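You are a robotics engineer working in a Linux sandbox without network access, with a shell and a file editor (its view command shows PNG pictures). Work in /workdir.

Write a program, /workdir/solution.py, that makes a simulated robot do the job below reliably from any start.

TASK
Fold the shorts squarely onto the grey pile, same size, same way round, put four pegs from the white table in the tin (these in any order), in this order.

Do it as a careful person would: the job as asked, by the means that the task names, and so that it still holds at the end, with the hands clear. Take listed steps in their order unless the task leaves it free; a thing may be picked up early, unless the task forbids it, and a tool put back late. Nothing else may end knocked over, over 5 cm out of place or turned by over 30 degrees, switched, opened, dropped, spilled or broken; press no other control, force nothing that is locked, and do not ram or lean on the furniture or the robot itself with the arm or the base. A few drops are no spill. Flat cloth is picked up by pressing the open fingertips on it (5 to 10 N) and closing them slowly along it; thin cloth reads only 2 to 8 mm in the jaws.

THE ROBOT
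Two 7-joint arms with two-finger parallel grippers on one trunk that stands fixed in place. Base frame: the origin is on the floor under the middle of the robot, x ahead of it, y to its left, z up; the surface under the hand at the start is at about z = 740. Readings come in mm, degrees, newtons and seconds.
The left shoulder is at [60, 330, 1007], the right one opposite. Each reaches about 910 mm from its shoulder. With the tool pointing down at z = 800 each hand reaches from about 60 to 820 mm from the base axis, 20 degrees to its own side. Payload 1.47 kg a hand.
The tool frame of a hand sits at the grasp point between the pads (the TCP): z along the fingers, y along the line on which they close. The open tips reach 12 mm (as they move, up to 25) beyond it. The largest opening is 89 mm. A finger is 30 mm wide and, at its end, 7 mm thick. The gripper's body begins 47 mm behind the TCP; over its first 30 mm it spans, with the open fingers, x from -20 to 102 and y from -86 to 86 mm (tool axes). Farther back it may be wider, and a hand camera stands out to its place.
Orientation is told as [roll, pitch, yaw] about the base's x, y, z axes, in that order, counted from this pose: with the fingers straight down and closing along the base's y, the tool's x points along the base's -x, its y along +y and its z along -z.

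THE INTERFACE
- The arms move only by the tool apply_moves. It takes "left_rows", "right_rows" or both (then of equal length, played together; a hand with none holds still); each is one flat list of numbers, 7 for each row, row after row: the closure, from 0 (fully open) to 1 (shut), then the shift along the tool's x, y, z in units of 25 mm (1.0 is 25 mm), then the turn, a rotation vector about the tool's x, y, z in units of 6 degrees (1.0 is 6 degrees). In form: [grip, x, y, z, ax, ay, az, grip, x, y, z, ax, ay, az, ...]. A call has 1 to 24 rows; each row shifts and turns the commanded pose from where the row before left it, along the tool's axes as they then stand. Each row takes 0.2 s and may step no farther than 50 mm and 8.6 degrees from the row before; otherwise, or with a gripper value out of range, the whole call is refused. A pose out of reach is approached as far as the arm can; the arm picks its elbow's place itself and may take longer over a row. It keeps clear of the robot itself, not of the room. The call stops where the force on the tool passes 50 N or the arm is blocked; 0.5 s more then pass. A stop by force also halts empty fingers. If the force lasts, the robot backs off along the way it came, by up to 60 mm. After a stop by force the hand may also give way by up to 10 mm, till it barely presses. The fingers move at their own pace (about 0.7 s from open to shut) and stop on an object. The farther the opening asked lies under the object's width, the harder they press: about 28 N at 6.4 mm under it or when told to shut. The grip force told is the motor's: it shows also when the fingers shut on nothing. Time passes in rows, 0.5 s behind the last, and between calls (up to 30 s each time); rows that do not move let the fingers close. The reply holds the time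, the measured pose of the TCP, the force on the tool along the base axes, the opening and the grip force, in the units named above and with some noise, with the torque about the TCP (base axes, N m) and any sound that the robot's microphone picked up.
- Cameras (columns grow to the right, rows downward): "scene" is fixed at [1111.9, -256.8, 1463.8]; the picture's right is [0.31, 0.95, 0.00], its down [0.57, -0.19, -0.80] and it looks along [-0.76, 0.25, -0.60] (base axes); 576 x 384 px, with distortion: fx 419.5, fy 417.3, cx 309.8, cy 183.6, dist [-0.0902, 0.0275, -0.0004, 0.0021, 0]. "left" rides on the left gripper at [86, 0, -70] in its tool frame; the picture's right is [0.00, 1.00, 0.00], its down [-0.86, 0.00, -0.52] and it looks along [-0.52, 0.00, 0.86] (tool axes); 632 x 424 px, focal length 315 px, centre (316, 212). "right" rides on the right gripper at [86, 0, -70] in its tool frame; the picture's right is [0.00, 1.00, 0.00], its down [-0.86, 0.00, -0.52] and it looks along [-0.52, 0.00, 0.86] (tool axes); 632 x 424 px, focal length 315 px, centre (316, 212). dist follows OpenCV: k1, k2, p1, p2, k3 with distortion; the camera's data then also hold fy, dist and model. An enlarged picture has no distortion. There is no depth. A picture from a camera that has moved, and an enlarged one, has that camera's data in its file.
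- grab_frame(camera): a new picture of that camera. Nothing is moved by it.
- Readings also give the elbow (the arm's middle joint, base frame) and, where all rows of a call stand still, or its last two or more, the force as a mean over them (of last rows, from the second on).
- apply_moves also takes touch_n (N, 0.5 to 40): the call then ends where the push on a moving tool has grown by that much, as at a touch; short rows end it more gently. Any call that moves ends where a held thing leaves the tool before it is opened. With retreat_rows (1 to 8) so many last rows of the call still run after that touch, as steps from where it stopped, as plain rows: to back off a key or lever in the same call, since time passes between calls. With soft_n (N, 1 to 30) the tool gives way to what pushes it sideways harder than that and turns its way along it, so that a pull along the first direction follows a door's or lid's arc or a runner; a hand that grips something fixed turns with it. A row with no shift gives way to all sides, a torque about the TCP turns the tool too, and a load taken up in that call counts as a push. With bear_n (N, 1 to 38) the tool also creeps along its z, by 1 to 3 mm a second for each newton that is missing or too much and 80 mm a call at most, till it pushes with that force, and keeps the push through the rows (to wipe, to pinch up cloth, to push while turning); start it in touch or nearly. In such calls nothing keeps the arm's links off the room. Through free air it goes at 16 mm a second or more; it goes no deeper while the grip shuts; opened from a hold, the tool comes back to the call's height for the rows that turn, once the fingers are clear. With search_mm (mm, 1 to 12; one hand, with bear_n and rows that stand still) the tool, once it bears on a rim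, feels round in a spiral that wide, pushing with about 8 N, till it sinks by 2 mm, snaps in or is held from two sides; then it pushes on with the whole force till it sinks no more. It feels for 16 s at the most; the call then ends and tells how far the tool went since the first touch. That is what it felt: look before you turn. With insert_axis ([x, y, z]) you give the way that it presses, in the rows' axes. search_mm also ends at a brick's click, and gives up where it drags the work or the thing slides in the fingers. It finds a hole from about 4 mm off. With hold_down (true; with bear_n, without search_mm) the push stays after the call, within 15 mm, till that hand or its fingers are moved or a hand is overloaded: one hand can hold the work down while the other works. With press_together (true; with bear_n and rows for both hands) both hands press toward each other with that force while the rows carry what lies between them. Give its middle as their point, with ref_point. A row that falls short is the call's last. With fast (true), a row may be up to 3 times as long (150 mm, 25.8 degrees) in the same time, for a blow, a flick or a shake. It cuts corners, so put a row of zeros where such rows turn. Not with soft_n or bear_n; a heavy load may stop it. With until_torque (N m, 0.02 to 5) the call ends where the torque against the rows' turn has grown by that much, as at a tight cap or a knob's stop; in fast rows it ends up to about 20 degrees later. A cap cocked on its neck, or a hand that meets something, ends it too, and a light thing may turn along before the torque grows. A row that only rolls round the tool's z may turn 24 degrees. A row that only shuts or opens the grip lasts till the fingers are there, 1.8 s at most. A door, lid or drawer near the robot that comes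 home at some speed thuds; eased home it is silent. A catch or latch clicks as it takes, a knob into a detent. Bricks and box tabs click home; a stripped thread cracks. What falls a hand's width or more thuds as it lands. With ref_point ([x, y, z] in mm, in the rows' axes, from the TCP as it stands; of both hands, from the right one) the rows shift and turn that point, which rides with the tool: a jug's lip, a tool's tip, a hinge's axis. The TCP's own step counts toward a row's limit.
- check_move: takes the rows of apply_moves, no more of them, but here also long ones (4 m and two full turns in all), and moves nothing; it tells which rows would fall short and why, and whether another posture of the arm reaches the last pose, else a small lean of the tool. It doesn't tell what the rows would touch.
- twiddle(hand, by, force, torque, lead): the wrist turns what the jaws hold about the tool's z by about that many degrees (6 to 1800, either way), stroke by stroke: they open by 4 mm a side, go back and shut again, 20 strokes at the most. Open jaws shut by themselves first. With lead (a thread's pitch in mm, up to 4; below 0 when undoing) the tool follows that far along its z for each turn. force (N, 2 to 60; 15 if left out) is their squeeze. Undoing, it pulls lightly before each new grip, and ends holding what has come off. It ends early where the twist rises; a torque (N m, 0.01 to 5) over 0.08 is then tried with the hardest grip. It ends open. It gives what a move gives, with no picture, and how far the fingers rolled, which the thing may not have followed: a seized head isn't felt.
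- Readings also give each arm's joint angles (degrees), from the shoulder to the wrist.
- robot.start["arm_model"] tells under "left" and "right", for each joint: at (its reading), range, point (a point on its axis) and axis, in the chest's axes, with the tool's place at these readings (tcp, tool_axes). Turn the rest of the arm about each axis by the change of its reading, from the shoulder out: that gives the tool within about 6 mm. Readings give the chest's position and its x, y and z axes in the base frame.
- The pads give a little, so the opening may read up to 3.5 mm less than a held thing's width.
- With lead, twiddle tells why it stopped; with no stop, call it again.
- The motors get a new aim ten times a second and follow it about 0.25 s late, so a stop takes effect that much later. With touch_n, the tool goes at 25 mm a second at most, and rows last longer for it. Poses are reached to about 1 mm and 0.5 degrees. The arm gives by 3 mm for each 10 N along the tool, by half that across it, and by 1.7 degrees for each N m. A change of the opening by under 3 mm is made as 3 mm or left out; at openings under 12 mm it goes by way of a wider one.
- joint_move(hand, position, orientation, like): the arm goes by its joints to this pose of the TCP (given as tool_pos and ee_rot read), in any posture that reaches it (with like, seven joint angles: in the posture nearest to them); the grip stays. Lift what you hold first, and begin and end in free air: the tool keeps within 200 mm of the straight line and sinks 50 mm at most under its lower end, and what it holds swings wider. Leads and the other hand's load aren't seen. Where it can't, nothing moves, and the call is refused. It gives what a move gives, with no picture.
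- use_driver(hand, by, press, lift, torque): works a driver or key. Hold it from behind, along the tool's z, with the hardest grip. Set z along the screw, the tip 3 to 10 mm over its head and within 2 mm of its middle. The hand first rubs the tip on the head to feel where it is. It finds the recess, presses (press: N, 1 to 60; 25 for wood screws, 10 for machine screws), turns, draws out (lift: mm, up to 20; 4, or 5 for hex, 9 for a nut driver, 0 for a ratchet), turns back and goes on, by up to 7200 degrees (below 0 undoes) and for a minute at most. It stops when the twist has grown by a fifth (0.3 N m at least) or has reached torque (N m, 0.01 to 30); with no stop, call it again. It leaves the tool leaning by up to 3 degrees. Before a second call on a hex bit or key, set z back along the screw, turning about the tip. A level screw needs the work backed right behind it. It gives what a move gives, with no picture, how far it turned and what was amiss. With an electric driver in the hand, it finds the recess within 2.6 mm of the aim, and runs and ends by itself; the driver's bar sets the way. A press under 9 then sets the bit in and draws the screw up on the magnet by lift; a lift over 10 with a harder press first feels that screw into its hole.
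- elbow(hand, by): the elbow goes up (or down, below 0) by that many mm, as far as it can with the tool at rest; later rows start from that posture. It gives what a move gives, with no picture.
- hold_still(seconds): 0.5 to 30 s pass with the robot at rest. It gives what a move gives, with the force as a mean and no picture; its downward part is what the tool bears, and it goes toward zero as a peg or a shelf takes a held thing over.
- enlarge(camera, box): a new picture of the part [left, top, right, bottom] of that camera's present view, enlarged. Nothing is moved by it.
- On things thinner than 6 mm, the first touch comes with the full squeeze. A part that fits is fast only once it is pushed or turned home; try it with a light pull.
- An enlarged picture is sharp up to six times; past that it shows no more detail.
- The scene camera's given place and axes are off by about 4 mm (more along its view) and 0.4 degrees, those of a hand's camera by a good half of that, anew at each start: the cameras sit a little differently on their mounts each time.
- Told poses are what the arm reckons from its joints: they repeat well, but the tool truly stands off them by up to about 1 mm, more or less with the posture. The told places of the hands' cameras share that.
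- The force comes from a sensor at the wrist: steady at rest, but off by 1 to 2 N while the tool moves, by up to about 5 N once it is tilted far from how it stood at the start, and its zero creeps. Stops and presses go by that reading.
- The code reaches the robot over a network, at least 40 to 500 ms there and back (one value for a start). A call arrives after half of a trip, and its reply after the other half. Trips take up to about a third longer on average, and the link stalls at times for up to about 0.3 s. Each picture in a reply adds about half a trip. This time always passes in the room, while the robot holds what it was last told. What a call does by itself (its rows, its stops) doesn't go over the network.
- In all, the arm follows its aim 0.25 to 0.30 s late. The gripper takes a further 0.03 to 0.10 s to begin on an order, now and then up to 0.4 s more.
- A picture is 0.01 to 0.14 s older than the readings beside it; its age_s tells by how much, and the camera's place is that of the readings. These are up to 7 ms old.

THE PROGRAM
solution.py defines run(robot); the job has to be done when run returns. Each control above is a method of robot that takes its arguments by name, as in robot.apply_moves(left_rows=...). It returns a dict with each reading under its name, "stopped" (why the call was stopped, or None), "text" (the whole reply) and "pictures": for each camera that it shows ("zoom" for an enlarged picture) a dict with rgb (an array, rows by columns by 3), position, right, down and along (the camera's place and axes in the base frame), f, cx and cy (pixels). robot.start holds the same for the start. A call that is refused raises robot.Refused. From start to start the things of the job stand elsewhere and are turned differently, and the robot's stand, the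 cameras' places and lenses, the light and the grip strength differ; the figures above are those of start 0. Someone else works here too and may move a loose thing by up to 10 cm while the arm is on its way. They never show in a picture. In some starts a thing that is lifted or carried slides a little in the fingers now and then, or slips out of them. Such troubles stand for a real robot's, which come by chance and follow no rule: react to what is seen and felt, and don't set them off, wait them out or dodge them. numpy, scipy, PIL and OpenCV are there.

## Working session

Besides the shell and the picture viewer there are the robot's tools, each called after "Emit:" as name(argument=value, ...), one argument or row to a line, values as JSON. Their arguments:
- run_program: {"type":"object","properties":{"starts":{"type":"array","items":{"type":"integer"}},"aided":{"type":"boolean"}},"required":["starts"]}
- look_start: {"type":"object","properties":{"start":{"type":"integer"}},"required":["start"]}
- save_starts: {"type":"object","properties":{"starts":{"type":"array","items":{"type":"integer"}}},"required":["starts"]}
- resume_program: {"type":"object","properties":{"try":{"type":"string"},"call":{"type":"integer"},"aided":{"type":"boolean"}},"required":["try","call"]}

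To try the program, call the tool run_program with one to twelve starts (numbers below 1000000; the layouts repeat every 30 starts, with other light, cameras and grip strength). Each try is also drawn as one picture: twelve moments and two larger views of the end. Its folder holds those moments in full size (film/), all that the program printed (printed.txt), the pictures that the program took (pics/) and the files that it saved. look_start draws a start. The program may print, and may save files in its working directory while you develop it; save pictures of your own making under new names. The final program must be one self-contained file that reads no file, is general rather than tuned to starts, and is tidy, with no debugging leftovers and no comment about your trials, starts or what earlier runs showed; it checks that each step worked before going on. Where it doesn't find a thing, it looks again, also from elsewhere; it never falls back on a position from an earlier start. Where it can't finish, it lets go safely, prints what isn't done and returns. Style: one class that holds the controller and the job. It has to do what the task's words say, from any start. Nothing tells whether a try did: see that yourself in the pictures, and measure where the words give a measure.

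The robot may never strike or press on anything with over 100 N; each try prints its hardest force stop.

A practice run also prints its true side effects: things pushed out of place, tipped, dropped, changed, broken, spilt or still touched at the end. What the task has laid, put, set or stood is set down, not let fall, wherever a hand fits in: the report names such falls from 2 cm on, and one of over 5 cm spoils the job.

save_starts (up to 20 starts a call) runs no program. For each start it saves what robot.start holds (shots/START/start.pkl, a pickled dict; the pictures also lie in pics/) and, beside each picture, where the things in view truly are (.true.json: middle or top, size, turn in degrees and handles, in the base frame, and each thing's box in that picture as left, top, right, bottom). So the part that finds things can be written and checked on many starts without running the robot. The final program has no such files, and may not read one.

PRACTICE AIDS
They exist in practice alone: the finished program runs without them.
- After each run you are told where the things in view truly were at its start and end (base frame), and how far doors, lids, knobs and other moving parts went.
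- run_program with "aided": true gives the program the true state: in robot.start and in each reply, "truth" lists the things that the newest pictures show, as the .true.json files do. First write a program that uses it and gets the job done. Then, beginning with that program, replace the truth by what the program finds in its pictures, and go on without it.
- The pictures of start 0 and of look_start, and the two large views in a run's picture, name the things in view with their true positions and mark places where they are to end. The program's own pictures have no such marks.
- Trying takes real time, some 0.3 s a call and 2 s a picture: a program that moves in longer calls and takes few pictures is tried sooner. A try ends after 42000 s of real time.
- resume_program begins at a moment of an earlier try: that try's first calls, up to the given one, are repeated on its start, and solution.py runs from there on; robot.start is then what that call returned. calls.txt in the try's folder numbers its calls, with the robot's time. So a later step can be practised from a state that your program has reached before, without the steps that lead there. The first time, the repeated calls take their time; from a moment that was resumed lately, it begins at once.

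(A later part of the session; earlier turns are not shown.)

```bash
cd /workdir; cut -c1-330 runs/010_start0/log.txt; echo; head -60 runs/010_start4/log.txt | cut -c1-330
```

```text
start None {}
[1] survey JM t=6.3  | r [563,-216,1073] f=[0,0,0] gap=88.8 q=[31,14,-11,79,-18,95,110]
[2] survey JM t=12.2  | l [564,254,1073] f=[0,0,0] gap=88.8 q=[30,11,-14,83,-18,92,107]
[3] survey pic left
      T shorts [[325, 338, 745], [325, -298, 745], [805, -179, 746], [804, 215, 750]] [805.0, 20.0, 742.0] 757.0
      T peg [298.0, -219.0, 748.0] -95.0 0
      T peg [404.0, 362.0, 748.0] 18.0 0
      T peg [357.0, -441.0, 748.0] -148.0 0
      T peg [393.0, 434.0, 748.0] -116.0 0
      T tin [560.0, 377.0, 763.0] -90.0 0
      T folded [631.0, -443.0, 764.0] -88.0 0
      T folded [636.0, -437.0, 748.0] -91.0 0
[4] survey pic right
      T shorts [[325, 338, 745], [325, -298, 745], [805, -179, 746], [804, 215, 750]] [805.0, 20.0, 742.0] 757.0
      T peg [298.0, -219.0, 748.0] -95.0 0
      T peg [404.0, 362.0, 748.0] 18.0 0
      T peg [357.0, -441.0, 748.0] -148.0 0
      T peg [393.0, 434.0, 748.0] -116.0 0
      T tin [560.0, 377.0, 763.0] -90.0 0
      T folded [631.0, -443.0, 764.0] -88.0 0
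      T folded [636.0, -437.0, 748.0] -91.0 0
   = find_flat_shorts {'centre': [327.0, 20.5], 'yaw': -0.2, 'hem': [[327.0, 334.0], [327.0, -293.0]], 'length': 480.0, 'width': 627.0, 'whole': np.True_}
   = find_tin {'centre': [559.0, 375.0], 'size': [118.0, 118.0], 'yaw': -90.0, 'whole': True}
   = side_grip [-20, 0, [718.6, 233.2, 743.0]]
[5] fold_lengthwise JM t=16.4  | l [719,233,828] f=[0,0,0] gap=88.8 q=[-1,47,15,68,-12,66,-6]
   = corner_grip [55, 40, [341.2, 315.4, 743.0]]
[6] fold_lengthwise JM t=19.6  | r [371,145,813] f=[0,0,0] gap=88.8 q=[62,19,-3,139,5,-18,-2]
[7] fold_lengthwise t=21.2  | r [342,315,768] f=[0,0,1] gap=44.9 q=[86,45,-18,105,20,-6,3]
[8] fold_lengthwise>take_edge>pinch t=22.3  | r [341,316,748] f=[0,0,0] gap=44.9 q=[85,48,-16,104,20,-8,3]
[9] fold_lengthwise>take_edge>pinch t=23.9  | r [345,321,743] f=[0,-1,4] gap=45.1 q=[85,49,-16,102,20,-8,3]
[10] fold_lengthwise>take_edge>pinch t=26.5  | r [361,313,744] f=[-1,-1,7] gap=4.3 q=[80,48,-13,102,18,-9,1]
[11] fold_lengthwise>free_from_tin t=29.3  | l [548,364,748] f=[0,0,0] gap=19.9 q=[-14,22,10,124,-7,34,1]
[12] fold_lengthwise>free_from_tin t=31.1  | l [553,363,744] f=[-6,-1,29] gap=20.8 q=[-14,23,10,123,-7,34,1]
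[13] fold_lengthwise>free_from_tin t=33.6  | r [402,273,823] f=[0,0,0] gap=2.9 q=[73,35,-12,110,15,-3,-4]
[14] fold_lengthwise>free_from_tin t=34.8  | r [418,264,837] f=[0,0,0] gap=2.9 q=[70,32,-9,110,14,-3,-6]
[15] fold_lengthwise>free_from_tin t=37.0 stopped in row 4 (right hand): the force on the tool changed by as much as was asked; the  | r [408,256,850] f=[4,2,-4] gap=2.4 q=[73,30,-12,113,14,-2,-4]
[16] fold_lengthwise>free_from_tin t=38.8  | r [444,243,845] f=[0,0,0] gap=2.4 q=[60,31,-2,111,14,-2,-10]
[17] fold_lengthwise>free_from_tin t=41.1 stopped in row 4 (right hand): the force on the tool changed by as much as was asked; the  | r [437,230,858] f=[3,3,-4] gap=2.4 q=[61,27,-4,115,13,-2,-10]
[18] fold_lengthwise>free_from_tin t=43.7  | r [389,283,822] f=[0,0,0] gap=2.4 q=[76,35,-13,109,14,-4,-1]
[19] fold_lengthwise>free_from_tin t=46.3 stopped in row 6 (left hand): the force on the tool passed its limit at 50 N (the readings | r [362,277,841] f=[1,0,-1] gap=2.4 q=[84,31,-18,114,15,-3,1]
[20] fold_lengthwise>free_from_tin t=48.3  | r [431,253,841] f=[0,0,0] gap=2.4 q=[65,31,-6,111,13,-3,-6]
[21] fold_lengthwise>free_from_tin t=52.6 stopped in row 9 (right hand): the force on the tool changed by as much as was asked; the  | r [399,221,893] f=[0,0,-1] gap=2.4 q=[75,19,-15,121,10,1,-2]
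[22] fold_lengthwise>free_from_tin t=54.6  | r [360,308,744] f=[1,0,4] gap=2.4 q=[80,48,-14,104,14,-10,5]
[23] fold_lengthwise>free_from_tin t=56.0  | l [547,363,825] f=[0,0,0] gap=19.6 q=[-15,12,12,122,-4,46,-2]
   = free_from_tin False
[24] let_go t=58.8  | l [548,363,906] f=[0,0,0] gap=39.6 q=[-16,6,12,116,-2,58,-3] | r [359,307,821] f=[0,0,0] gap=39.6 q=[85,38,-19,107,14,-2,5]

start None {}
[1] survey JM t=6.0  | r [574,-114,1073] f=[-1,0,-1] gap=88.8 q=[46,31,-25,57,-8,104,112]
[2] survey JM t=8.7  | l [573,357,1073] f=[0,0,0] gap=88.8 q=[16,8,-10,87,-20,87,97]
[3] survey pic left
      T shorts [[326, 438, 744], [325, -198, 745], [805, -79, 746], [804, 315, 750]] [805.0, 120.0, 742.0] 757.0
      T peg [339.0, -300.0, 748.0] 167.0 0
      T peg [299.0, -194.0, 748.0] 78.0 0
      T peg [354.0, 541.0, 748.0] -54.0 0
      T peg [435.0, 471.0, 748.0] 104.0 0
      T tin [560.0, 477.0, 763.0] -90.0 0
      T folded [568.0, -356.0, 764.0] -88.0 0
      T folded [574.0, -349.0, 748.0] -90.0 0
[4] survey pic right
      T shorts [[326, 438, 744], [325, -198, 745], [805, -79, 746], [804, 315, 750]] [805.0, 120.0, 742.0] 757.0
      T peg [339.0, -300.0, 748.0] 167.0 0
      T peg [299.0, -194.0, 748.0] 78.0 0
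      T peg [354.0, 541.0, 748.0] -54.0 0
      T peg [435.0, 471.0, 748.0] 104.0 0
      T tin [560.0, 477.0, 763.0] -90.0 0
      T folded [568.0, -356.0, 764.0] -88.0 0
      T folded [574.0, -349.0, 748.0] -90.0 0
   = find_flat_shorts {'centre': [328.0, 121.0], 'yaw': -0.2, 'hem': [[328.0, 437.0], [328.0, -195.0]], 'length': 478.5, 'width': 632.0, 'whole': np.True_}
   = find_tin {'centre': [559.0, 478.0], 'size': [116.0, 116.0], 'yaw': -90.0, 'whole': True}
   = side_grip [-20, 0, [718.1, 335.2, 743.0]]
[5] fold_lengthwise JM t=12.0  | l [719,335,828] f=[0,0,0] gap=88.8 q=[-13,45,19,72,-15,65,-13]
   = corner_grip [85, 36, [340.4, 413.9, 743.0]]
[6] fold_lengthwise JM t=14.7  | r [370,244,813] f=[1,-1,1] gap=88.8 q=[4,53,59,108,-67,19,14]
[7] fold_lengthwise t=16.2  | r [341,415,769] f=[1,-1,1] gap=44.8 q=[36,74,53,67,-64,29,10]
[8] fold_lengthwise>take_edge>pinch t=17.2  | r [341,414,747] f=[1,-1,1] gap=44.8 q=[37,76,51,66,-65,27,10]
[9] fold_lengthwise>take_edge>pinch t=18.6  | r [341,417,743] f=[1,-1,3] gap=44.8 q=[38,77,51,64,-64,27,9]
[10] fold_lengthwise>take_edge>pinch t=21.0  | r [360,419,743] f=[-1,-2,7] gap=7.2 q=[38,78,52,61,-63,28,6]
[11] fold_lengthwise>free_from_tin t=23.7  | l [547,466,749] f=[0,0,0] gap=19.6 q=[-28,25,12,120,-8,36,-10]
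[12] fold_lengthwise>free_from_tin t=25.4  | l [549,466,744] f=[-12,-2,31] gap=20.4 q=[-27,26,12,120,-8,36,-10]
[13] fold_lengthwise>free_from_tin t=27.6  | r [408,377,828] f=[1,-1,1] gap=3.6 q=[27,68,57,70,-57,33,1]
[14] fold_lengthwise>free_from_tin t=28.5  | r [420,367,840] f=[1,0,0] gap=3.6 q=[25,67,58,71,-56,34,-1]
[15] fold_lengthwise>free_from_tin t=30.3 stopped in row 3 (right hand): the force on the tool changed by as much as was asked; the  | r [415,359,848] f=[4,1,-3] gap=2.8 q=[23,65,59,75,-58,34,2]
[16] fold_lengthwise>free_from_tin t=31.9  | r [450,345,848] f=[1,-1,1] gap=2.8 q=[20,68,61,73,-55,35,-5]
[17] fold_lengthwise>free_from_tin t=33.8 stopped in row 4 (right hand): the force on the tool changed by as much as was asked; the  | r [447,333,855] f=[4,3,-5] gap=2.8 q=[18,65,61,77,-55,34,-4]
[18] fold_lengthwise>free_from_tin t=35.4  | r [391,386,824] f=[2,0,0] gap=2.8 q=[29,68,55,71,-57,32,3]
[19] fold_lengthwise>free_from_tin t=39.2 stopped in row 9 (left hand): the force on the tool passed its limit at 50 N (the readings | r [343,373,862] f=[1,0,1] gap=2.0 q=[27,58,56,82,-60,30,13]
[20] fold_lengthwise>free_from_tin t=41.2  | r [436,356,845] f=[1,-1,1] gap=2.0 q=[23,66,58,73,-54,34,-3]
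[21] fold_lengthwise>free_from_tin t=45.2  | r [399,322,907] f=[5,4,-8] gap=2.0 q=[14,55,64,87,-54,34,3]
[22] fold_lengthwise>free_from_tin t=47.0  | r [356,411,749] f=[1,-1,2] gap=2.0 q=[37,75,50,65,-61,26,7]
[23] fold_lengthwise>free_from_tin t=48.1  | l [547,466,824] f=[0,0,0] gap=19.6 q=[-28,16,13,118,-5,47,-12]
   = free_from_tin True
[24] fold_lengthwise t=49.9  | l [717,334,827] f=[0,0,0] gap=19.6 q=[-11,45,16,72,-13,65,-14]
[25] fold_lengthwise>take_edge t=51.0  | l [718,336,768] f=[0,0,0] gap=44.8 q=[-11,49,15,75,-14,58,-13]
[26] fold_lengthwise>take_edge>pinch t=52.1  | l [719,335,747] f=[0,0,0] gap=44.8 q=[-11,51,15,75,-14,55,-14]
[27] fold_lengthwise>take_edge>pinch t=53.5  | l [720,335,740] f=[-2,0,8] gap=45.2 q=[-11,52,15,75,-14,54,-14]
[28] fold_lengthwise>take_edge>pinch t=55.9  | l [714,319,742] f=[0,1,7] gap=3.6 q=[-10,51,15,77,-14,54,-12]
[29] fold_lengthwise t=60.0  | l [709,119,934] f=[-1,0,-1] gap=3.6 q=[10,48,17,50,-13,82,4] | r [348,115,1023] f=[1,0,1] gap=2.0 q=[-50,44,109,130,-39,32,24]
[30] fold_lengthwise t=65.4  | l [702,-34,782] f=[0,0,1] gap=3.6 q=[23,64,14,48,-14,61,24] | r [352,-112,796] f=[0,0,0] gap=2.0 q=[-83,9,119,149,-14,36,126]
[31] fold_lengthwise t=67.2  | l [701,-60,755] f=[0,1,1] gap=3.6 q=[25,66,14,50,-15,54,26] | r [351,-151,757] f=[0,1,0] gap=2.0 q=[-82,4,112,155,-8,27,123]
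[32] fold_lengthwise t=69.3  | l [701,-95,824] f=[1,0,1] gap=29.6 q=[28,62,14,46,-14,57,28] | r [316,-154,827] f=[0,0,0] gap=30.0 q=[-99,29,132,157,-29,48,142]
[33] fold_onto_pile>measure_for_pile JM t=72.5  | r [595,-314,1073] f=[-1,0,-1] gap=30.0 q=[3,14,10,79,-24,92,103]
[34] fold_onto_pile>measure_for_pile JM t=75.1  | l [567,6,1073] f=[0,0,2] gap=29.6 q=[4,19,28,78,11,74,-63]
[35] fold_onto_pile>measure_for_pile t=76.3  | l [567,5,1072] f=[0,0,1] gap=88.4 q=[4,18,28,79,11,74,-63] | r [596,-314,1073] f=[-1,-1,-1] gap=88.4 q=[3,14,10,79,-24,92,103]
[36] fold_onto_pile>measure_for_pile pic left
      T shorts [[342, -139, 773], [330, -200, 743], [803, -56, 744], [759, -92, 766]] [789.0, 96.0, 765.0] 780.0
      T peg [339.0, -300.0, 748.0] 167.0 0
```

View /workdir/runs/010_start0/film.png

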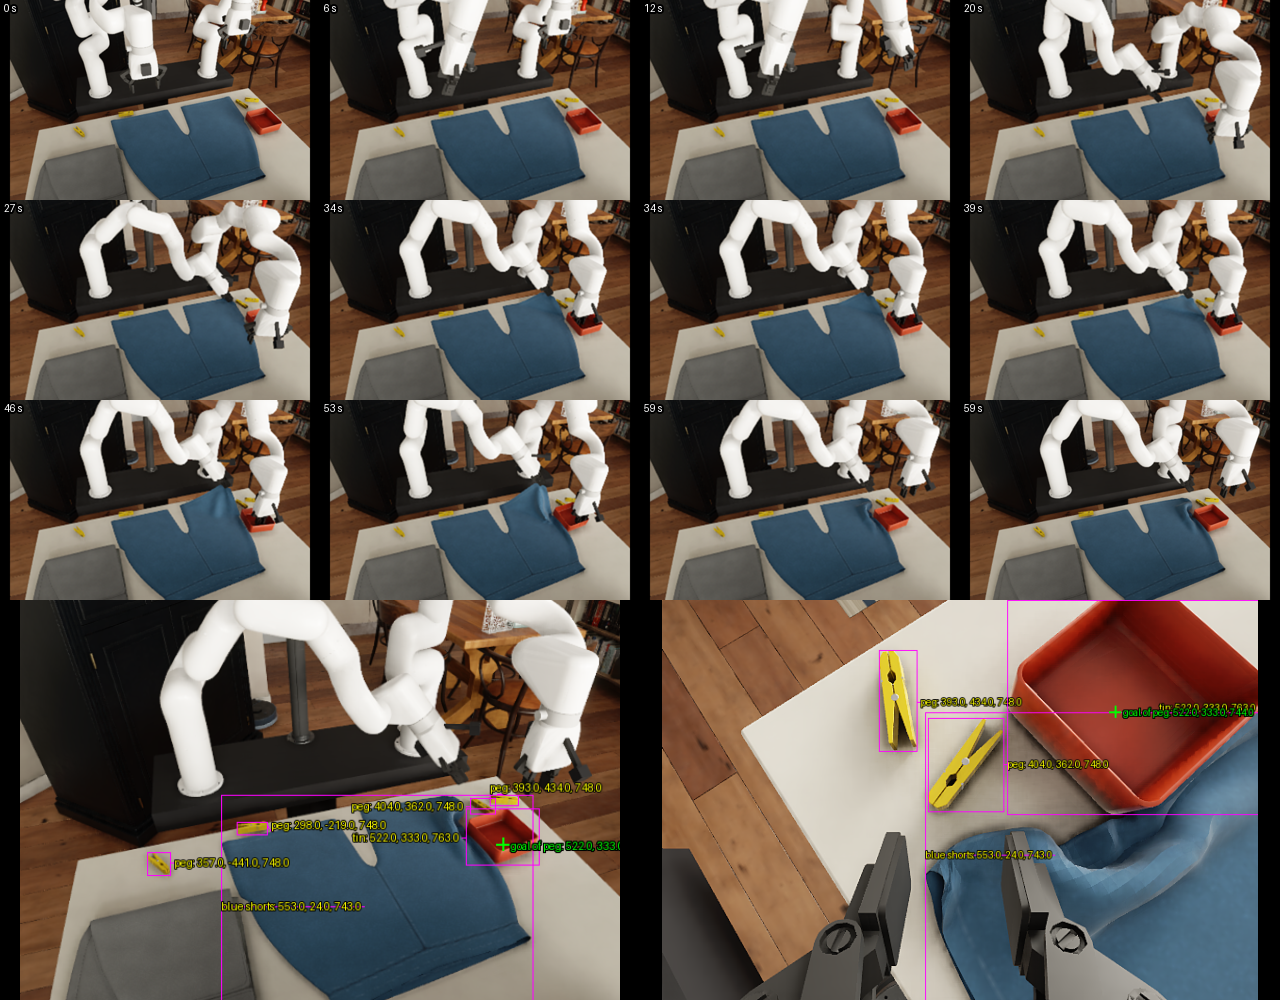

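```bash
cd /workdir; cat dev/e6.py | cut -c1-260
```

```text
def pinch(b, specs, gap=45, force=7, keep=1.0, n=8):
    """specs: hand -> (inner fingertip place on the cloth, R, outward unit vector)"""
    b.go({h:at(np.array(p)+u*gap/2+[0,0,4],R,G(gap)) for h,(p,R,u) in specs.items()},tag='down')
    b.go({**{h:(None,) for h in specs},'n':4}, bear_n=force, tag='bear')
    b.go({**{h:(b.pos(h)-u*(gap/2-3)*keep,None,1.0) for h,(p,R,u) in specs.items()},'n':n},{**{h:(None,) for h in specs},'n':1}, bear_n=force, tag='close')

def free_tin(b,xh,yc,v):
    m=v['tin']; C=np.array([xh+177,yc+299,742.])
    if m=='toward': p=np.array([xh+177,yc+367,763]); R=aim(-90,35)
    else: p=np.array([xh+205,yc+298.5,762]); R=aim(0,0)
    hold=np.array([xh+v.get('ha',150),yc+70,743]); RR=aim(60,max(10,need_tilt('right',hold,60)))
    b.jm('right',*at(hold+[0,0,40],RR)); b.jm('left',*at(p+[0,0,70],R),out=20)
    b.go({'left':at(p+[0,0,40],R,G(24)),'right':at(hold+[0,0,20],RR,G(45))},{'left':at(p,R,G(24)),'right':at(hold+[0,0,3],RR)},{'left':(None,None,1.0)},tag='grip')
    b.go({'right':(None,),'n':5},bear_n=30,hold_down=True,tag='hold')
    P=b.pos('left'); st={'Q':np.eye(3),'d':np.zeros(3)}
    def mv(Q=None,d=None,tag='',n=1):
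        if Q is not None: st['Q']=Q
        if d is not None: st['d']=np.array(d,float)
        return {'left':(C+st['Q']@(P-C)+st['d'],st['Q']@R),'n':n}
    def F(): return np.linalg.norm(b.last['left_ft_force'])
    def pull(u,lim,n=8,step=7):
        u=np.array(u,float)/np.linalg.norm(u); top=0
        for i in range(n):
            b.go(mv(d=st['d']+u*step),tag='pull'); top=max(top,F())
            if F()>lim: return False
            if top>5 and F()<1.5: return True
    if m=='y': pull([0,1,0.1],32)
    if m=='diag': pull([0.7,1,0.1],32)
    if m=='up': b.go(mv(d=[0,-40,110]),tag='up'); pull([0,0.3,1],30,10,9)
    if m=='away': b.go(mv(d=[0,-25,80]),mv(Q=rx(-35)),tag='up'); pull([0,0.5,1],30,10,9)
    if m=='toward': b.go(mv(d=[0,0,8]),*[mv(Q=rx(a)) for a in np.linspace(0,80,12)[1:]],tag='tip'); pull([0,1,0],30)
    if m in('yaw','roll','pitch'):
        b.go(mv(d=[0,0,6 if m=='yaw' else 40]))
        if not pull([0,1,0],v.get('lim',8)):
            f={'yaw':rz,'roll':rx,'pitch':ry}[m]; A=v.get('amp',25)
            for a in ([A,-A,A,0] if m=='yaw' else [-15,30,-15,0] if m=='roll' else [-30,15,-30,0]):
                b.go(mv(Q=f(a)),tag='wig')
                if F()<1.5: break
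            pull([0,1,0],30,4)
    if m=='press':
        b.go({'left':(None,),'n':4},bear_n=25,tag='press'); P=b.pos('left')
        b.go(mv(d=[0,12,0],n=3),bear_n=25,tag='slide'); b.go(mv(d=[0,12,8]),tag='lift'); pull([0,1,0],30,4)
    b.pic('scene','t1')
    b.go(mv(Q=np.eye(3),d=[0,30,12]),mv(d=[0,30,1]),{'left':(None,None,G(24))},tag='back')
    b.go({'left':at([xh+150,yc+320,850],aim(0,20),0.0),'right':(b.pos('right')+[0,0,60],)})
    b.pic('left','t3'); b.pic('scene','t2')

def fold1(b,xh,yc,v):
    aF=v.get('aF',380); d=v.get('d',0); g=v.get('gap',45); m=v.get('near','bis'); ins=g-10
    AZ={'left':-20,'right':{'bis':45,'hem':75,'side':25,'pleat':60}[m]}
    U={h:unit(AZ[h]+90) for h in AZ}
    E0={'left':np.array([xh+aF,yc+W(aF),743]),'right':np.array([xh,yc+316,743])+{'bis':[6,-6,0],'hem':[0,-22,0],'side':[28,-3,0],'pleat':[10,-22,0]}[m]}
    P={h:E0[h]-U[h]*ins for h in AZ}
    T0={h:need_tilt(h,P[h]+U[h]*g/2,AZ[h],12) for h in P}
    b.log('tilts',T0)
    b.jm('right',*at([400,-150,950],aim(AZ['right'],20)))
    b.jm('left',*at(P['left']+U['left']*g/2+[0,0,60],aim(AZ['left'],T0['left'])),out=30)
    q=P['right']+U['right']*g/2
    b.go({'right':at(q+[0,0,50],aim(AZ['right'],T0['right']+5),G(g)),'left':(None,None,G(g))},step=48,tag='to')
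    pinch(b,{h:(P[h],aim(AZ[h],T0[h]),U[h]) for h in P},g)
    S={h:b.tip(h) for h in P}
    AZ1={'left':-10,'right':-AZ['right']}
    k=v.get('k',10)
    def arc(h,t):
        w=S[h][1]-yc
        if t<=1: a=t*math.pi/2; y=w*math.cos(a); z=(w-k)*math.sin(a)*0.5+(w-k)*(1-math.cos(a))*0.5
        else: y=-(t-1)*(w-v.get('k2',12)); z=(2-t)*(w-k)+(t-1)*18
        az=AZ[h]+(AZ1[h]-AZ[h])*np.clip((t-0.8)/1.1,0,1)
        lean=T0[h]*(1-t/2) if h=='left' else np.interp(t,[0,0.6,1.1,1.8],[T0[h],45,40,0])
        R=rz(AZ[h])@ry(-lean)@rz(-AZ[h])@aim(az)
        return fit(h,[S[h][0]-(3 if h=='right' else 0),yc+y,742+z],R,635)
    b.go(*[{h:arc(h,t) for h in P} for t in np.linspace(0,1,13)[1:]],step=48,turn=8.4, tag='up')
    b.pic('scene','f0')
    b.go(*[{h:arc(h,t) for h in P} for t in np.linspace(1,2,15)[1:]],step=48,turn=8.4, tag='flip')
    b.pic('scene','f1'); b.pic('left','gl'); b.pic('right','gr')
    sw={'left':np.array([0,-1,0])*v.get('sweep',45),'right':unit(-135)*v.get('sweep',45)}
    b.go({h:(None,None,G(30)) for h in P},{h:b.rel(h,sw[h]+[0,0,3]) for h in P},{h:b.rel(h,sw[h]+[0,0,70]) for h in P},step=25,tag='open')
    b.go({'left':fit('left',[xh+240,yc-150,1080],aim(-90,18))+(0.0,),'right':fit('right',[xh+240,yc-470,1050],aim(-90,18))+(0.0,)},step=48,turn=8.4)
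    b.pic('left','f3'); p=b.pic('right','f4')
    return b.pic('scene','f2'),p

def phi_for(B,s,far):
    for f in range(0,50):
        a=math.radians(f); p=B+s*math.sin(a)*np.array([-math.sin(a),math.cos(a),0])
        if np.linalg.norm((p-SH['left'])[:2])<far: break
    return f

def fold2(b,S,pile,v):
    own=np.array(S['own_corners']); xw=own[2,0]; yr=own[1,1]
    ye=(S['neck'][1]+yr+318)/2; ac=v.get('ac',205); xc=xw-480+ac; g=v.get('gap2',75); hp=g/2-5; L=480-ac-hp
    iL,iR=v.get('iL',25),v.get('iR',30)
    P={'left':np.array([xc+g/2,ye-iL,746]),'right':np.array([xc+g/2,yr+316-W(ac)+iR,746])}
    P['left'][1]=max(P['left'][1],P['right'][1]+200)
    R={h:aim(-90,need_tilt(h,P[h],-90) if h=='left' else 0) for h in P}
    b.go({h:at(P[h]+[-g/2,0,50],R[h],G(g)) for h in P},step=48,turn=8.4,tag='to2')
    pinch(b,{h:(P[h],R[h],unit(180)) for h in P},g,v.get('force',9),keep=0,n=10)
    b.pic('left','cl'); b.pic('right','cr')
    T={h:b.tip(h) for h in P}; w=T['left'][1]-T['right'][1]+v.get('stretch',4); zp=774
    b.go({h:fit(h,T[h]+[0,0,60],aim(-90)) for h in P},{h:fit(h,T[h]+[0,0,L+75],aim(-90)) for h in P},step=30,tag='lift')
    b.pic('scene','h0')
    pc=np.array([pile[0],pile[1],zp]); Q=rz(pile[2]+90)
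    N=pc+Q@[-135+hp,155-iL,0]
    def key(s,dz=0,dx=0,fmin=0):
        B=N+Q@[s+dx,0,0]; f=max(phi_for(B,s,v.get('far',860)),fmin); a=math.radians(f); e=Q@[-math.sin(a),math.cos(a),0]
        pl=B+s*math.sin(a)*e+[0,0,s*math.cos(a)+dz]
        pr=pl-w*math.cos(a)*e+[0,0,w*math.sin(a)]
        R=Q@rz(f)@aim(-90,f)
        R=Q@ry(-v.get('lean',0))@Q.T@R
        return {'left':fit('left',pl,R,635),'right':fit('right',pr,R,625)},f
    dx=v.get('dx',-15)
    k,f=key(L,30,dx); b.log('phi',f)
    b.go({**k,'n':14},{'n':4},tag='over')
    b.pic('scene','h1')
    ks=[key(s,np.interp(s,[0,40,L],[22,5,0]),np.interp(s,[0,L],[0,dx]),f*(s/L)**1.5) for s in np.linspace(L,0,15)]
    b.go(*[x[0] for x in ks[:8]],tag='lay1')
    b.pic('scene','h2')
    b.go(*[x[0] for x in ks[8:]],tag='lay2')
    b.pic('scene','h3')
    b.go({**{h:(b.pos(h)+[-8,0,0],None,G(32)) for h in P},'n':2},{h:b.rel(h,[-65,0,5]) for h in P},{h:b.rel(h,[-65,0,80]) for h in P},step=25,tag='open')
    b.go({'left':fit('left',[450,100,950],aim(-45)),'right':fit('right',[pc[0]-10,pc[1],1100],aim(-90,18))+(0.0,)},step=48,turn=8.4,tag='away')
    b.pic('right','e1'); b.pic('scene','e3')

def run(robot):
    b = Base(robot); t0=time.time()
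    st,v=VAR[tuple(robot.start['left_tool_pos'][:2])]; b.log(st,v)
    T=robot.start['truth']; S=named(T,'blue shorts')[0]; yc=S['neck'][1]; xh=S['neck'][0]-480
    if 'tin' in v: return free_tin(b,xh,yc,v)
    r,p=fold1(b,xh,yc,v)
    p=max(named(p['truth'],'folded grey shorts')+named(T,'folded grey shorts') or [{'centre':[xh+250,yc-470,0],'yaw':-90}],key=lambda p:p['centre'][2]); b.log('pile',p['centre'],p['yaw'])
    fold2(b,named(r['truth'],'blue shorts')[0],[*p['centre'][:2],p['yaw']],v)
```

```bash
cd /workdir; for d in runs/008_*; do echo "== $d"; head -3 $d/log.txt | cut -c1-200; done; ls runs/008_start10; cat dev/show.py dev/vis.py | cut -c1-220
```

```text
== runs/008_start10
10 {'tin': 'yaw', 'lim': 15, 'amp': 40}
[1] jm t=4.1  | r tip=[425 140 783] f=[-0.3, 0.3, -0.1] gap=88.8 gf=0.0 q=[ 21  36  35 104 -29  38  11]
[2] jm t=8.0  | l tip=[480 369 832] f=[0.2, -0.1, 0.0] gap=88.8 gf=0.0 q=[  6   0 -11 136   0  43  -5]
== runs/008_start13
13 {'tin': 'yaw'}
[1] jm t=3.8  | r tip=[425  40 783] f=[0.1, -0.1, 0.0] gap=89.0 gf=0.0 q=[  3  25  42 124 -28  30   4]
[2] jm t=7.7  | l tip=[480 269 832] f=[0.2, 0.1, 0.0] gap=89.0 gf=0.1 q=[ 22   1 -14 136   0  43   8]
== runs/008_start14
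14 {'tin': 'up'}
[1] jm t=4.0  | r tip=[375 140 783] f=[-0.1, 0.2, 0.4] gap=88.8 gf=0.1 q=[ 20  32  38 112 -32  36  18]
[2] jm t=8.0  | l tip=[430 368 832] f=[0.2, 0.1, 0.6] gap=88.8 gf=0.1 q=[ -8  -9   2 146   1  42  -7]
== runs/008_start23
23 {'tin': 'roll'}
[1] jm t=3.6  | r tip=[424  40 783] f=[0.1, -0.1, -0.2] gap=88.8 gf=0.1 q=[  4  25  41 124 -26  30   3]
[2] jm t=7.6  | l tip=[480 269 832] f=[0.2, 0.2, 0.1] gap=88.8 gf=0.0 q=[ 21   1 -13 136   0  43   8]
== runs/008_start35
35 {'tin': 'toward'}
[1] jm t=3.9  | r tip=[375 141 783] f=[0.0, 0.2, 0.1] gap=88.8 gf=0.1 q=[ 20  32  38 112 -32  35  17]
[2] jm t=10.6  | l tip=[402 437 833] f=[0.5, 0.2, 0.4] gap=88.8 gf=0.0 q=[ -43    3    8  134   30   67 -142]
== runs/008_start38
38 {'tin': 'press'}
[1] jm t=4.0  | r tip=[425 140 783] f=[0.6, 0.0, -0.4] gap=88.8 gf=0.0 q=[ 21  36  35 104 -30  38  11]
[2] jm t=7.9  | l tip=[480 369 832] f=[0.1, -0.3, -0.1] gap=88.8 gf=0.0 q=[  2   0  -8 136   0  44  -5]
== runs/008_start39
39 {'tin': 'diag', 'ha': 80}
[1] jm t=3.9  | r tip=[305  90 783] f=[0.1, 0.1, -0.2] gap=88.8 gf=0.0 q=[ 16  19  42 131 -27  27  19]
[2] jm t=7.7  | l tip=[430 319 832] f=[-0.1, 0.0, 0.0] gap=88.8 gf=0.1 q=[  3  -9  -1 146   0  42   2]
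== runs/008_start5
5 {'tin': 'away'}
[1] jm t=4.1  | r tip=[375 140 783] f=[0.3, -0.2, -0.4] gap=88.8 gf=0.0 q=[ 20  32  38 112 -32  36  17]
[2] jm t=8.5  | l tip=[430 369 832] f=[0.0, 0.1, 0.1] gap=88.8 gf=0.1 q=[ -8  -9   2 146   0  42  -6]
== runs/008_start8
8 {'tin': 'pitch'}
[1] jm t=4.0  | r tip=[425 140 783] f=[0.3, -0.2, -0.1] gap=88.8 gf=0.0 q=[ 21  36  35 105 -29  38  11]
[2] jm t=8.1  | l tip=[480 368 832] f=[-0.2, -0.1, 0.0] gap=88.8 gf=0.1 q=[-24   0  19 136   0  44  -5]
== runs/008_start9
9 {'tin': 'y'}
[1] jm t=4.0  | r tip=[374  90 782] f=[0.1, 0.0, -0.1] gap=88.8 gf=0.1 q=[ 13  26  41 122 -29  31  13]
[2] jm t=7.8  | l tip=[430 318 832] f=[0.2, 0.3, 0.0] gap=88.8 gf=0.0 q=[  4  -9  -2 147   0  42   2]
calls.txt
film
film.png
log.txt
pics
printed.txt
solution.py
t1.pkl
t2.pkl
t3.pkl
import sys,glob,os,pickle; sys.path.insert(0,'/workdir/dev')
from vis import *
# usage: show.py run_prefix names... ; name 'o:x' = ortho
pre=sys.argv[1]; names=[a for a in sys.argv[2:] if '=' not in a]; opt=dict(a.split('=') for a in sys.argv[2:] if '=' in a)
H=int(opt.get('h',300)); Wd=int(H*1.5)
box=[float(v) for v in opt.get('box','200,850,-600,375').split(',')]
dirs=sorted(glob.glob(f'/workdir/runs/{pre}*'),key=lambda d:int(d.split('start')[-1].split('_')[0]))
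if 'only' in opt: dirs=[d for d in dirs if d.split('start')[-1] in opt['only'].split(',')]
rows=[]
for d in dirs:
    row=[]
    for n in names:
        o=n.startswith('o:'); f=f"{d}/{n.split(':')[-1]}.pkl"
        im=np.zeros((H,Wd,3),np.uint8)
        if os.path.exists(f):
            p=pickle.load(open(f,'rb'))[0]
            if o:
                res=max((box[1]-box[0])/H,(box[3]-box[2])/Wd)
                a=ortho(p,*box,float(opt.get('z',750)),res)[:H,:Wd]; im[:a.shape[0],:a.shape[1]]=a
            else: im=cv2.resize(cv2.cvtColor(p['rgb'],cv2.COLOR_RGB2BGR),(Wd,H),interpolation=cv2.INTER_AREA)
        cv2.putText(im,d.split('start')[-1]+' '+n,(30,H-8),0,0.5,(0,255,0),1)
        row.append(im)
    rows.append(row)
if 'cols' in opt:
    c=int(opt['cols']); al=[i for r in rows for i in r]
    while len(al)%c: al.append(al[0]*0)
    rows=[al[i:i+c] for i in range(0,len(al),c)]
cv2.imwrite('/workdir/tmp/a.png',np.vstack([np.hstack(r) for r in rows]))
import pickle, cv2, numpy as np, json
def loadpic(path):
    p=json.load(open(path[:-4]+'.json'))
    p={k:(np.array(v) if isinstance(v,list) else v) for k,v in p.items()}
    p['rgb']=cv2.cvtColor(cv2.imread(path),cv2.COLOR_BGR2RGB)
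    return p
def project(p,P):
    d=P-np.asarray(p['position'])
    z=d@np.asarray(p['along']); x=d@np.asarray(p['right'])/z; y=d@np.asarray(p['down'])/z
    if 'dist' in p and p['dist'] is not None:
        k1,k2,p1,p2,k3=p['dist']; r2=x*x+y*y; k=1+r2*(k1+r2*(k2+r2*k3))
        x,y=x*k+2*p1*x*y+p2*(r2+2*x*x), y*k+p1*(r2+2*y*y)+2*p2*x*y
    return p['cx']+p['f']*x, p['cy']+p.get('fy',p['f'])*y, z
def ortho(p,x0,x1,y0,y1,z,res=1.0,grid=True):
    xs=np.arange(x1,x0,-res); ys=np.arange(y1,y0,-res)
    X,Y=np.meshgrid(xs,ys,indexing='ij')
    u,v,w=project(p,np.stack([X,Y,np.full_like(X,z)],-1))
    u[w<=0]=-1
    im=cv2.remap(p['rgb'],(u-0.5).astype(np.float32),(v-0.5).astype(np.float32),cv2.INTER_CUBIC)
    im=cv2.cvtColor(im,cv2.COLOR_RGB2BGR)
    if grid:
        for x in range(int(np.ceil(x0/50))*50,int(x1),50):
            r=int((x1-x)/res)
            cv2.putText(im,str(x),(2,r+4),0,0.35,(0,0,255),1)
            for y in range(int(np.ceil(y0/50))*50,int(y1),50):
                c=int((y1-y)/res); cv2.drawMarker(im,(c,r),(0,255,255),cv2.MARKER_CROSS,4)
        for y in range(int(np.ceil(y0/100))*100,int(y1),100):
            cv2.putText(im,str(y),(int((y1-y)/res)-12,10),0,0.35,(0,0,255),1)
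    return im
```

```bash
cd /workdir; for s in 35 23 10 13 8 38 5; do echo "== $s"; sed -n '1p;4,60p' runs/008_start$s/log.txt | sed -e 's/ gf=[0-9.]*//g; s/q=\[[^]]*\]//g' | cut -c1-190 | grep -v "^ *T\|pic" ; done
```

```text
== 35
35 {'tin': 'toward'}
[3] grip t=12.7  | l tip=[402 437 762] f=[0.3, -0.2, 0.4] gap=2.9  | r tip=[374 140 746] f=[0.4, 0.0, 0.2] gap=44.9 
[4] hold t=14.9  | r tip=[381 149 740] f=[-1.1, -3.9, 24.8] gap=47.3 
[5] tip t=17.9  | l tip=[409 351 810] f=[-2.4, 15.8, 16.5] gap=2.9  !! left hand out of reach, approached as far as the arm can: row 12 (row 12: the arm would meet the other arm; short by 6.
[6] pull t=18.8  | l tip=[410 351 810] f=[-2.8, 17.0, 18.9] gap=2.9  !! left hand out of reach, approached as far as the arm can: row 1 (row 1: the arm would meet the other arm; short by 5.0
[7] pull t=19.6  | l tip=[410 351 810] f=[-3.2, 16.8, 18.9] gap=2.9  !! left hand out of reach, approached as far as the arm can: row 1 (row 1: the arm would meet the other arm; short by 5.0
[8] pull t=20.5  | l tip=[410 351 810] f=[-3.1, 16.8, 19.1] gap=2.9  !! left hand out of reach, approached as far as the arm can: row 1 (row 1: the arm would meet the other arm; short by 7.0
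[9] pull t=21.3  | l tip=[410 351 810] f=[-3.0, 17.0, 18.8] gap=2.9  !! left hand out of reach, approached as far as the arm can: row 1 (row 1: the arm would meet the other arm; short by 10.
[10] pull t=22.2  | l tip=[410 351 810] f=[-2.9, 16.9, 19.0] gap=2.9  !! left hand out of reach, approached as far as the arm can: row 1 (row 1: the arm would meet the other arm; short by 13
[11] pull t=23.0  | l tip=[410 351 810] f=[-3.0, 16.9, 18.9] gap=2.9  !! left hand out of reach, approached as far as the arm can: row 1 (row 1: the arm would meet the other arm; short by 16
[12] pull t=23.9  | l tip=[410 351 810] f=[-3.0, 16.8, 18.8] gap=2.9  !! left hand out of reach, approached as far as the arm can: row 1 (row 1: the arm would meet the other arm; short by 19
[13] pull t=24.9  | l tip=[395 393 804] f=[-0.4, -2.5, -0.2] gap=2.9 
    t1 own_corners=[[227, 373, 743], [226, -246, 744], [684, -112, 745], [690, 266, 750]] neck=[684, 81, 742] top_z=765
    tin [454.0, 401.0, 805.0] -92.0 46
[15] back t=28.7  | l tip=[399 471 764] f=[0.3, -0.2, 0.0] gap=24.0 
[16]  t=31.4 stopped in row 10 (right hand): the held thing left the tool; the commanded pose is now the measured one | l tip=[383 413 826] f=[0.3, 0.2, 0.1] gap=73.7  | r tip=[378 146 752] 
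    t2 own_corners=[[230, 380, 742], [226, -244, 744], [683, -113, 745], [690, 271, 750]] neck=[685, 81, 742] top_z=764
    tin [460.0, 452.0, 762.0] -90.0 0
== 23
23 {'tin': 'roll'}
[3] grip t=9.5  | l tip=[480 268 762] f=[-0.1, 0.0, 0.0] gap=2.8  | r tip=[425  39 746] f=[0.0, 0.4, -0.2] gap=44.8 
[4] hold t=11.7  | r tip=[433  47 738] f=[1.2, -1.8, 21.5] gap=47.6 
[5]  t=13.1  | l tip=[480 268 803] f=[0.2, -0.4, -1.2] gap=2.8 
[6] pull t=14.4  | l tip=[480 274 801] f=[-0.1, -2.6, -1.5] gap=2.8 
[7] pull t=15.3  | l tip=[480 279 802] f=[-0.5, -6.7, -2.7] gap=3.1 
[8] pull t=16.2  | l tip=[480 286 801] f=[-0.4, -11.6, -3.3] gap=3.1 
[9] wig t=17.4  | l tip=[480 293 801] f=[-0.5, -12.1, -3.6] gap=3.1 
[10] wig t=19.6  | l tip=[482 286 800] f=[-0.1, 0.2, -0.7] gap=2.8 
[11] pull t=20.5  | l tip=[481 285 799] f=[-0.1, 0.3, -0.4] gap=2.8 
[12] pull t=21.3  | l tip=[480 293 798] f=[-0.1, -0.2, -0.4] gap=2.8 
[13] pull t=22.2  | l tip=[480 299 799] f=[0.0, 0.0, -0.7] gap=2.8 
[14] pull t=23.2  | l tip=[481 307 799] f=[0.2, 0.2, -0.6] gap=2.8 
    t1 own_corners=[[292, 278, 742], [277, -341, 744], [734, -213, 745], [740, 177, 750]] neck=[737, -15, 742] top_z=769
    tin [511.0, 357.0, 830.0] -90.0 30
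[16] back t=25.7  | l tip=[480 297 763] f=[0.3, 0.0, -0.1] gap=24.1 
[17]  t=27.0 stopped in row 3 (right hand): the held thing left the tool; the commanded pose is now the measured one | l tip=[425 290 849] f=[-0.1, 0.1, -0.2] gap=88.8  | r tip=[428  45 769]
    t2 own_corners=[[290, 280, 742], [277, -341, 744], [734, -213, 745], [740, 177, 750]] neck=[738, -15, 742] top_z=769
    tin [509.0, 355.0, 762.0] -90.0 0
== 10
10 {'tin': 'yaw', 'lim': 15, 'amp': 40}
[3] grip t=10.1  | l tip=[479 368 762] f=[-0.1, -0.2, 0.2] gap=3.0  | r tip=[425 140 746] f=[0.2, 0.1, 0.0] gap=45.1 
[4] hold t=12.6  | r tip=[431 149 734] f=[1.7, 0.8, 14.4] gap=48.1 
[5]  t=13.8  | l tip=[480 368 767] f=[-0.2, -0.4, -1.0] gap=3.0 
[6] pull t=14.9  | l tip=[479 375 769] f=[-0.3, -1.7, -1.1] gap=3.0 
[7] pull t=16.1  | l tip=[478 380 768] f=[-0.5, -5.0, -1.1] gap=3.3 
[8] pull t=17.3  | l tip=[479 387 768] f=[-0.8, -9.2, -1.0] gap=3.3 
[9] pull t=18.4  | l tip=[479 393 768] f=[-0.9, -12.7, -1.2] gap=3.7 
[10] pull t=19.6  | l tip=[479 401 768] f=[-0.7, -16.7, -1.1] gap=4.1 
[11] wig t=21.7  | l tip=[473 420 768] f=[-1.1, -17.9, -1.6] gap=3.7 
[12] wig t=24.8  | l tip=[472 386 768] f=[-1.4, -18.4, -1.4] gap=4.1 
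[13] wig t=28.1  | l tip=[473 421 768] f=[-1.6, -16.5, -1.3] gap=3.7 
[14] wig t=30.3  | l tip=[480 403 769] f=[-1.2, -15.5, -1.4] gap=4.1 
[15] pull t=32.1  | l tip=[480 408 768] f=[-1.0, -19.6, 0.1] gap=4.4 
[16] pull t=33.9  | l tip=[479 416 769] f=[-1.0, -20.6, 0.1] gap=4.4 
[17] pull t=35.0  | l tip=[480 420 769] f=[-1.5, -27.4, 1.0] gap=4.4 
[18] pull t=36.7  | l tip=[478 448 769] f=[0.0, -0.1, -1.1] gap=3.0 
    t1 own_corners=[[279, 386, 742], [267, -211, 744], [730, -99, 745], [739, 294, 750]] neck=[739, 99, 742] top_z=763
    tin [510.0, 506.0, 772.0] -90.0 2
[20] back t=39.2  | l tip=[479 398 763] f=[-0.2, -0.2, 0.0] gap=24.1 
[21]  t=40.7 stopped in row 3 (right hand): the held thing left the tool; the commanded pose is now the measured one | l tip=[426 390 849] f=[-0.5, -0.6, -0.2] gap=88.8  | r tip=[429 147 767
    t2 own_corners=[[276, 382, 742], [266, -211, 744], [730, -99, 745], [739, 294, 750]] neck=[739, 99, 742] top_z=767
    tin [510.0, 457.0, 762.0] -90.0 0
== 13
13 {'tin': 'yaw'}
[3] grip t=9.7  | l tip=[480 268 762] f=[-0.1, -0.3, 0.0] gap=2.9  | r tip=[425  40 746] f=[-0.4, -0.2, -0.1] gap=45.1 
[4] hold t=11.5  | r tip=[431  47 740] f=[-1.9, -2.7, 25.2] gap=47.7 
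[5]  t=13.3  | l tip=[480 268 769] f=[0.0, -0.3, -0.8] gap=2.9 
[6] pull t=14.3  | l tip=[480 274 768] f=[-0.5, -1.7, -1.0] gap=2.9 
[7] pull t=15.3  | l tip=[480 281 769] f=[-0.5, -4.8, -0.9] gap=3.2 
[8] pull t=16.4  | l tip=[480 287 768] f=[-0.4, -8.6, -1.1] gap=3.2 
[9] wig t=18.1  | l tip=[478 301 769] f=[-0.7, -9.5, -1.1] gap=3.2 
[10] wig t=20.3  | l tip=[477 278 769] f=[-0.9, -10.3, -1.2] gap=3.5 
[11] wig t=22.5  | l tip=[477 302 768] f=[-0.9, -10.0, -1.3] gap=3.2 
[12] wig t=24.1  | l tip=[480 290 768] f=[-0.7, -9.1, -1.1] gap=3.5 
[13] pull t=25.2  | l tip=[480 294 769] f=[-0.9, -12.8, -1.2] gap=3.5 
[14] pull t=26.2  | l tip=[480 301 769] f=[-1.3, -16.5, -0.7] gap=4.5 
[15] pull t=27.2  | l tip=[480 310 769] f=[-1.2, -18.2, -0.1] gap=4.8 
[16] pull t=28.3  | l tip=[480 314 769] f=[-0.7, -22.4, 0.9] gap=4.8 
    t1 own_corners=[[292, 295, 744], [269, -320, 745], [728, -204, 745], [745, 188, 751]] neck=[738, -7, 742] top_z=763
    tin [509.0, 373.0, 766.0] -89.0 4
[18] back t=30.3  | l tip=[481 311 762] f=[0.0, -3.3, 0.3] gap=25.0 
[19]  t=31.8 stopped in row 3 (right hand): the held thing left the tool; the commanded pose is now the measured one | l tip=[425 291 849] f=[0.2, -0.1, 0.1] gap=89.0  | r tip=[428  46 770] 
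    t2 own_corners=[[283, 282, 742], [269, -320, 744], [729, -205, 745], [739, 187, 751]] neck=[739, -8, 742] top_z=767
    tin [479.0, 358.0, 763.0] -68.0 0
== 8
8 {'tin': 'pitch'}
[3] grip t=9.9  | l tip=[480 368 761] f=[0.3, -0.1, 0.0] gap=2.6  | r tip=[425 140 746] f=[-0.1, -0.2, -0.1] gap=45.2 
[4] hold t=12.1  | r tip=[431 149 739] f=[-0.6, -2.2, 22.8] gap=48.8 
[5]  t=13.0  | l tip=[479 369 802] f=[0.3, -0.3, -0.9] gap=2.6 
[6] pull t=13.8  | l tip=[481 375 802] f=[-0.7, -1.9, -1.5] gap=2.6 
[7] pull t=14.7  | l tip=[479 381 801] f=[-0.4, -5.0, -1.9] gap=3.3 
[8] pull t=15.5  | l tip=[480 387 801] f=[-0.8, -9.3, -2.6] gap=3.3 
[9] wig t=17.7  | l tip=[454 388 808] f=[-1.1, -12.0, -2.3] gap=3.6 
[10] wig t=19.6  | l tip=[497 390 790] f=[-1.1, -10.0, -2.8] gap=3.6 
[11] wig t=21.5  | l tip=[455 390 808] f=[-1.4, -11.6, -2.9] gap=3.6 
[12] wig t=23.2  | l tip=[480 390 801] f=[-1.0, -10.7, -2.7] gap=3.6 
[13] pull t=24.1  | l tip=[480 394 801] f=[-1.3, -13.8, -3.4] gap=3.6 
[14] pull t=24.9  | l tip=[480 401 801] f=[-1.5, -16.1, -4.0] gap=5.9 
[15] pull t=25.8  | l tip=[479 410 801] f=[-1.4, -17.4, -4.1] gap=9.9 
[16] pull t=26.6  | l tip=[480 417 802] f=[-1.2, -17.4, -3.4] gap=10.6 
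    t1 own_corners=[[302, 402, 743], [271, -218, 744], [731, -101, 745], [743, 293, 751]] neck=[738, 97, 742] top_z=784
    tin [509.0, 469.0, 783.0] -89.0 20
[18] back t=28.3  | l tip=[482 408 766] f=[-0.6, -3.4, 0.7] gap=24.8 
[19]  t=29.5 stopped in row 3 (right hand): the held thing left the tool; the commanded pose is now the measured one | l tip=[425 391 849] f=[-0.4, -0.9, 0.1] gap=88.8  | r tip=[430 146 767]
    t2 own_corners=[[281, 382, 742], [271, -218, 744], [731, -101, 745], [736, 291, 751]] neck=[738, 97, 742] top_z=768
    tin [499.0, 446.0, 763.0] -85.0 1
== 38
38 {'tin': 'press'}
[3] grip t=9.9  | l tip=[480 368 762] f=[-0.3, -0.3, 0.2] gap=2.8  | r tip=[424 140 746] f=[0.2, -0.1, -0.2] gap=44.8 
[4] hold t=11.7  | r tip=[431 149 739] f=[0.4, -2.1, 22.1] gap=48.7 
[5] press t=13.2  | l tip=[483 368 756] f=[-3.4, -0.7, 17.8] gap=2.8 
[6] slide t=14.6  | l tip=[485 375 750] f=[-0.8, -8.8, 17.2] gap=3.1 
[7] lift t=15.7  | l tip=[479 382 754] f=[-0.2, -5.3, 0.2] gap=3.1 
[8] pull t=16.7  | l tip=[482 385 763] f=[-0.9, -7.5, -0.3] gap=3.1 
[9] pull t=17.7  | l tip=[483 392 764] f=[-1.1, -11.8, -0.7] gap=3.1 
[10] pull t=18.7  | l tip=[484 398 763] f=[-1.1, -15.7, -0.6] gap=3.6 
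[11] pull t=19.7  | l tip=[483 407 764] f=[-1.3, -16.8, -2.0] gap=3.6 
    t1 own_corners=[[292, 395, 743], [271, -222, 744], [731, -106, 745], [745, 284, 752]] neck=[739, 90, 742] top_z=763
    tin [509.0, 466.0, 775.0] -89.0 1
[13] back t=21.6  | l tip=[484 408 759] f=[0.1, -1.8, 0.1] gap=24.4 
[14]  t=22.9 stopped in row 3 (right hand): the held thing left the tool; the commanded pose is now the measured one | l tip=[425 391 850] f=[-0.1, 0.5, 0.2] gap=88.8  | r tip=[428 146 766] 
    t2 own_corners=[[284, 383, 742], [271, -222, 744], [731, -107, 745], [741, 284, 752]] neck=[739, 90, 742] top_z=767
    tin [481.0, 456.0, 763.0] -69.0 0
== 5
5 {'tin': 'away'}
[3] grip t=10.7  | l tip=[429 368 762] f=[0.1, 0.0, 0.0] gap=2.7  | r tip=[376 140 746] f=[0.4, -0.2, -0.2] gap=44.8 
[4] hold t=13.2  | r tip=[382 149 739] f=[0.0, -3.2, 22.6] gap=47.2 
[5] up t=15.7  | l tip=[431 355 839] f=[-0.2, 0.3, -1.0] gap=2.7 
[6] pull t=17.1  | l tip=[428 359 848] f=[-0.2, -0.3, -1.4] gap=2.7 
[7] pull t=18.2  | l tip=[429 363 854] f=[-0.4, -2.3, -2.4] gap=2.7 
[8] pull t=19.4  | l tip=[428 365 862] f=[-0.5, -5.6, -4.4] gap=3.2 
[9] pull t=20.5  | l tip=[428 368 870] f=[-0.5, -9.2, -7.0] gap=3.2 
[10] pull t=21.7  | l tip=[428 373 877] f=[-1.1, -12.7, -9.3] gap=3.2 
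[11] pull t=22.9  | l tip=[431 390 897] f=[-0.2, 1.5, 1.0] gap=2.7 
[12] pull t=24.0  | l tip=[428 380 893] f=[-0.3, 0.4, -0.6] gap=2.7 
    t1 own_corners=[[298, 395, 742], [225, -235, 744], [685, -104, 745], [683, 290, 750]] neck=[686, 95, 742] top_z=782
    tin [458.0, 430.0, 861.0] -90.0 36
[14] back t=27.3  | l tip=[428 397 762] f=[-0.2, 0.0, 0.0] gap=24.0 
[15]  t=28.8 stopped in row 3 (right hand): the held thing left the tool; the commanded pose is now the measured one | l tip=[375 390 850] f=[-0.3, 0.4, 0.2] gap=88.8  | r tip=[379 146 767] 
    t2 own_corners=[[297, 395, 742], [225, -235, 744], [685, -104, 745], [683, 290, 750]] neck=[686, 95, 742] top_z=782
    tin [461.0, 456.0, 762.0] -90.0 0
```

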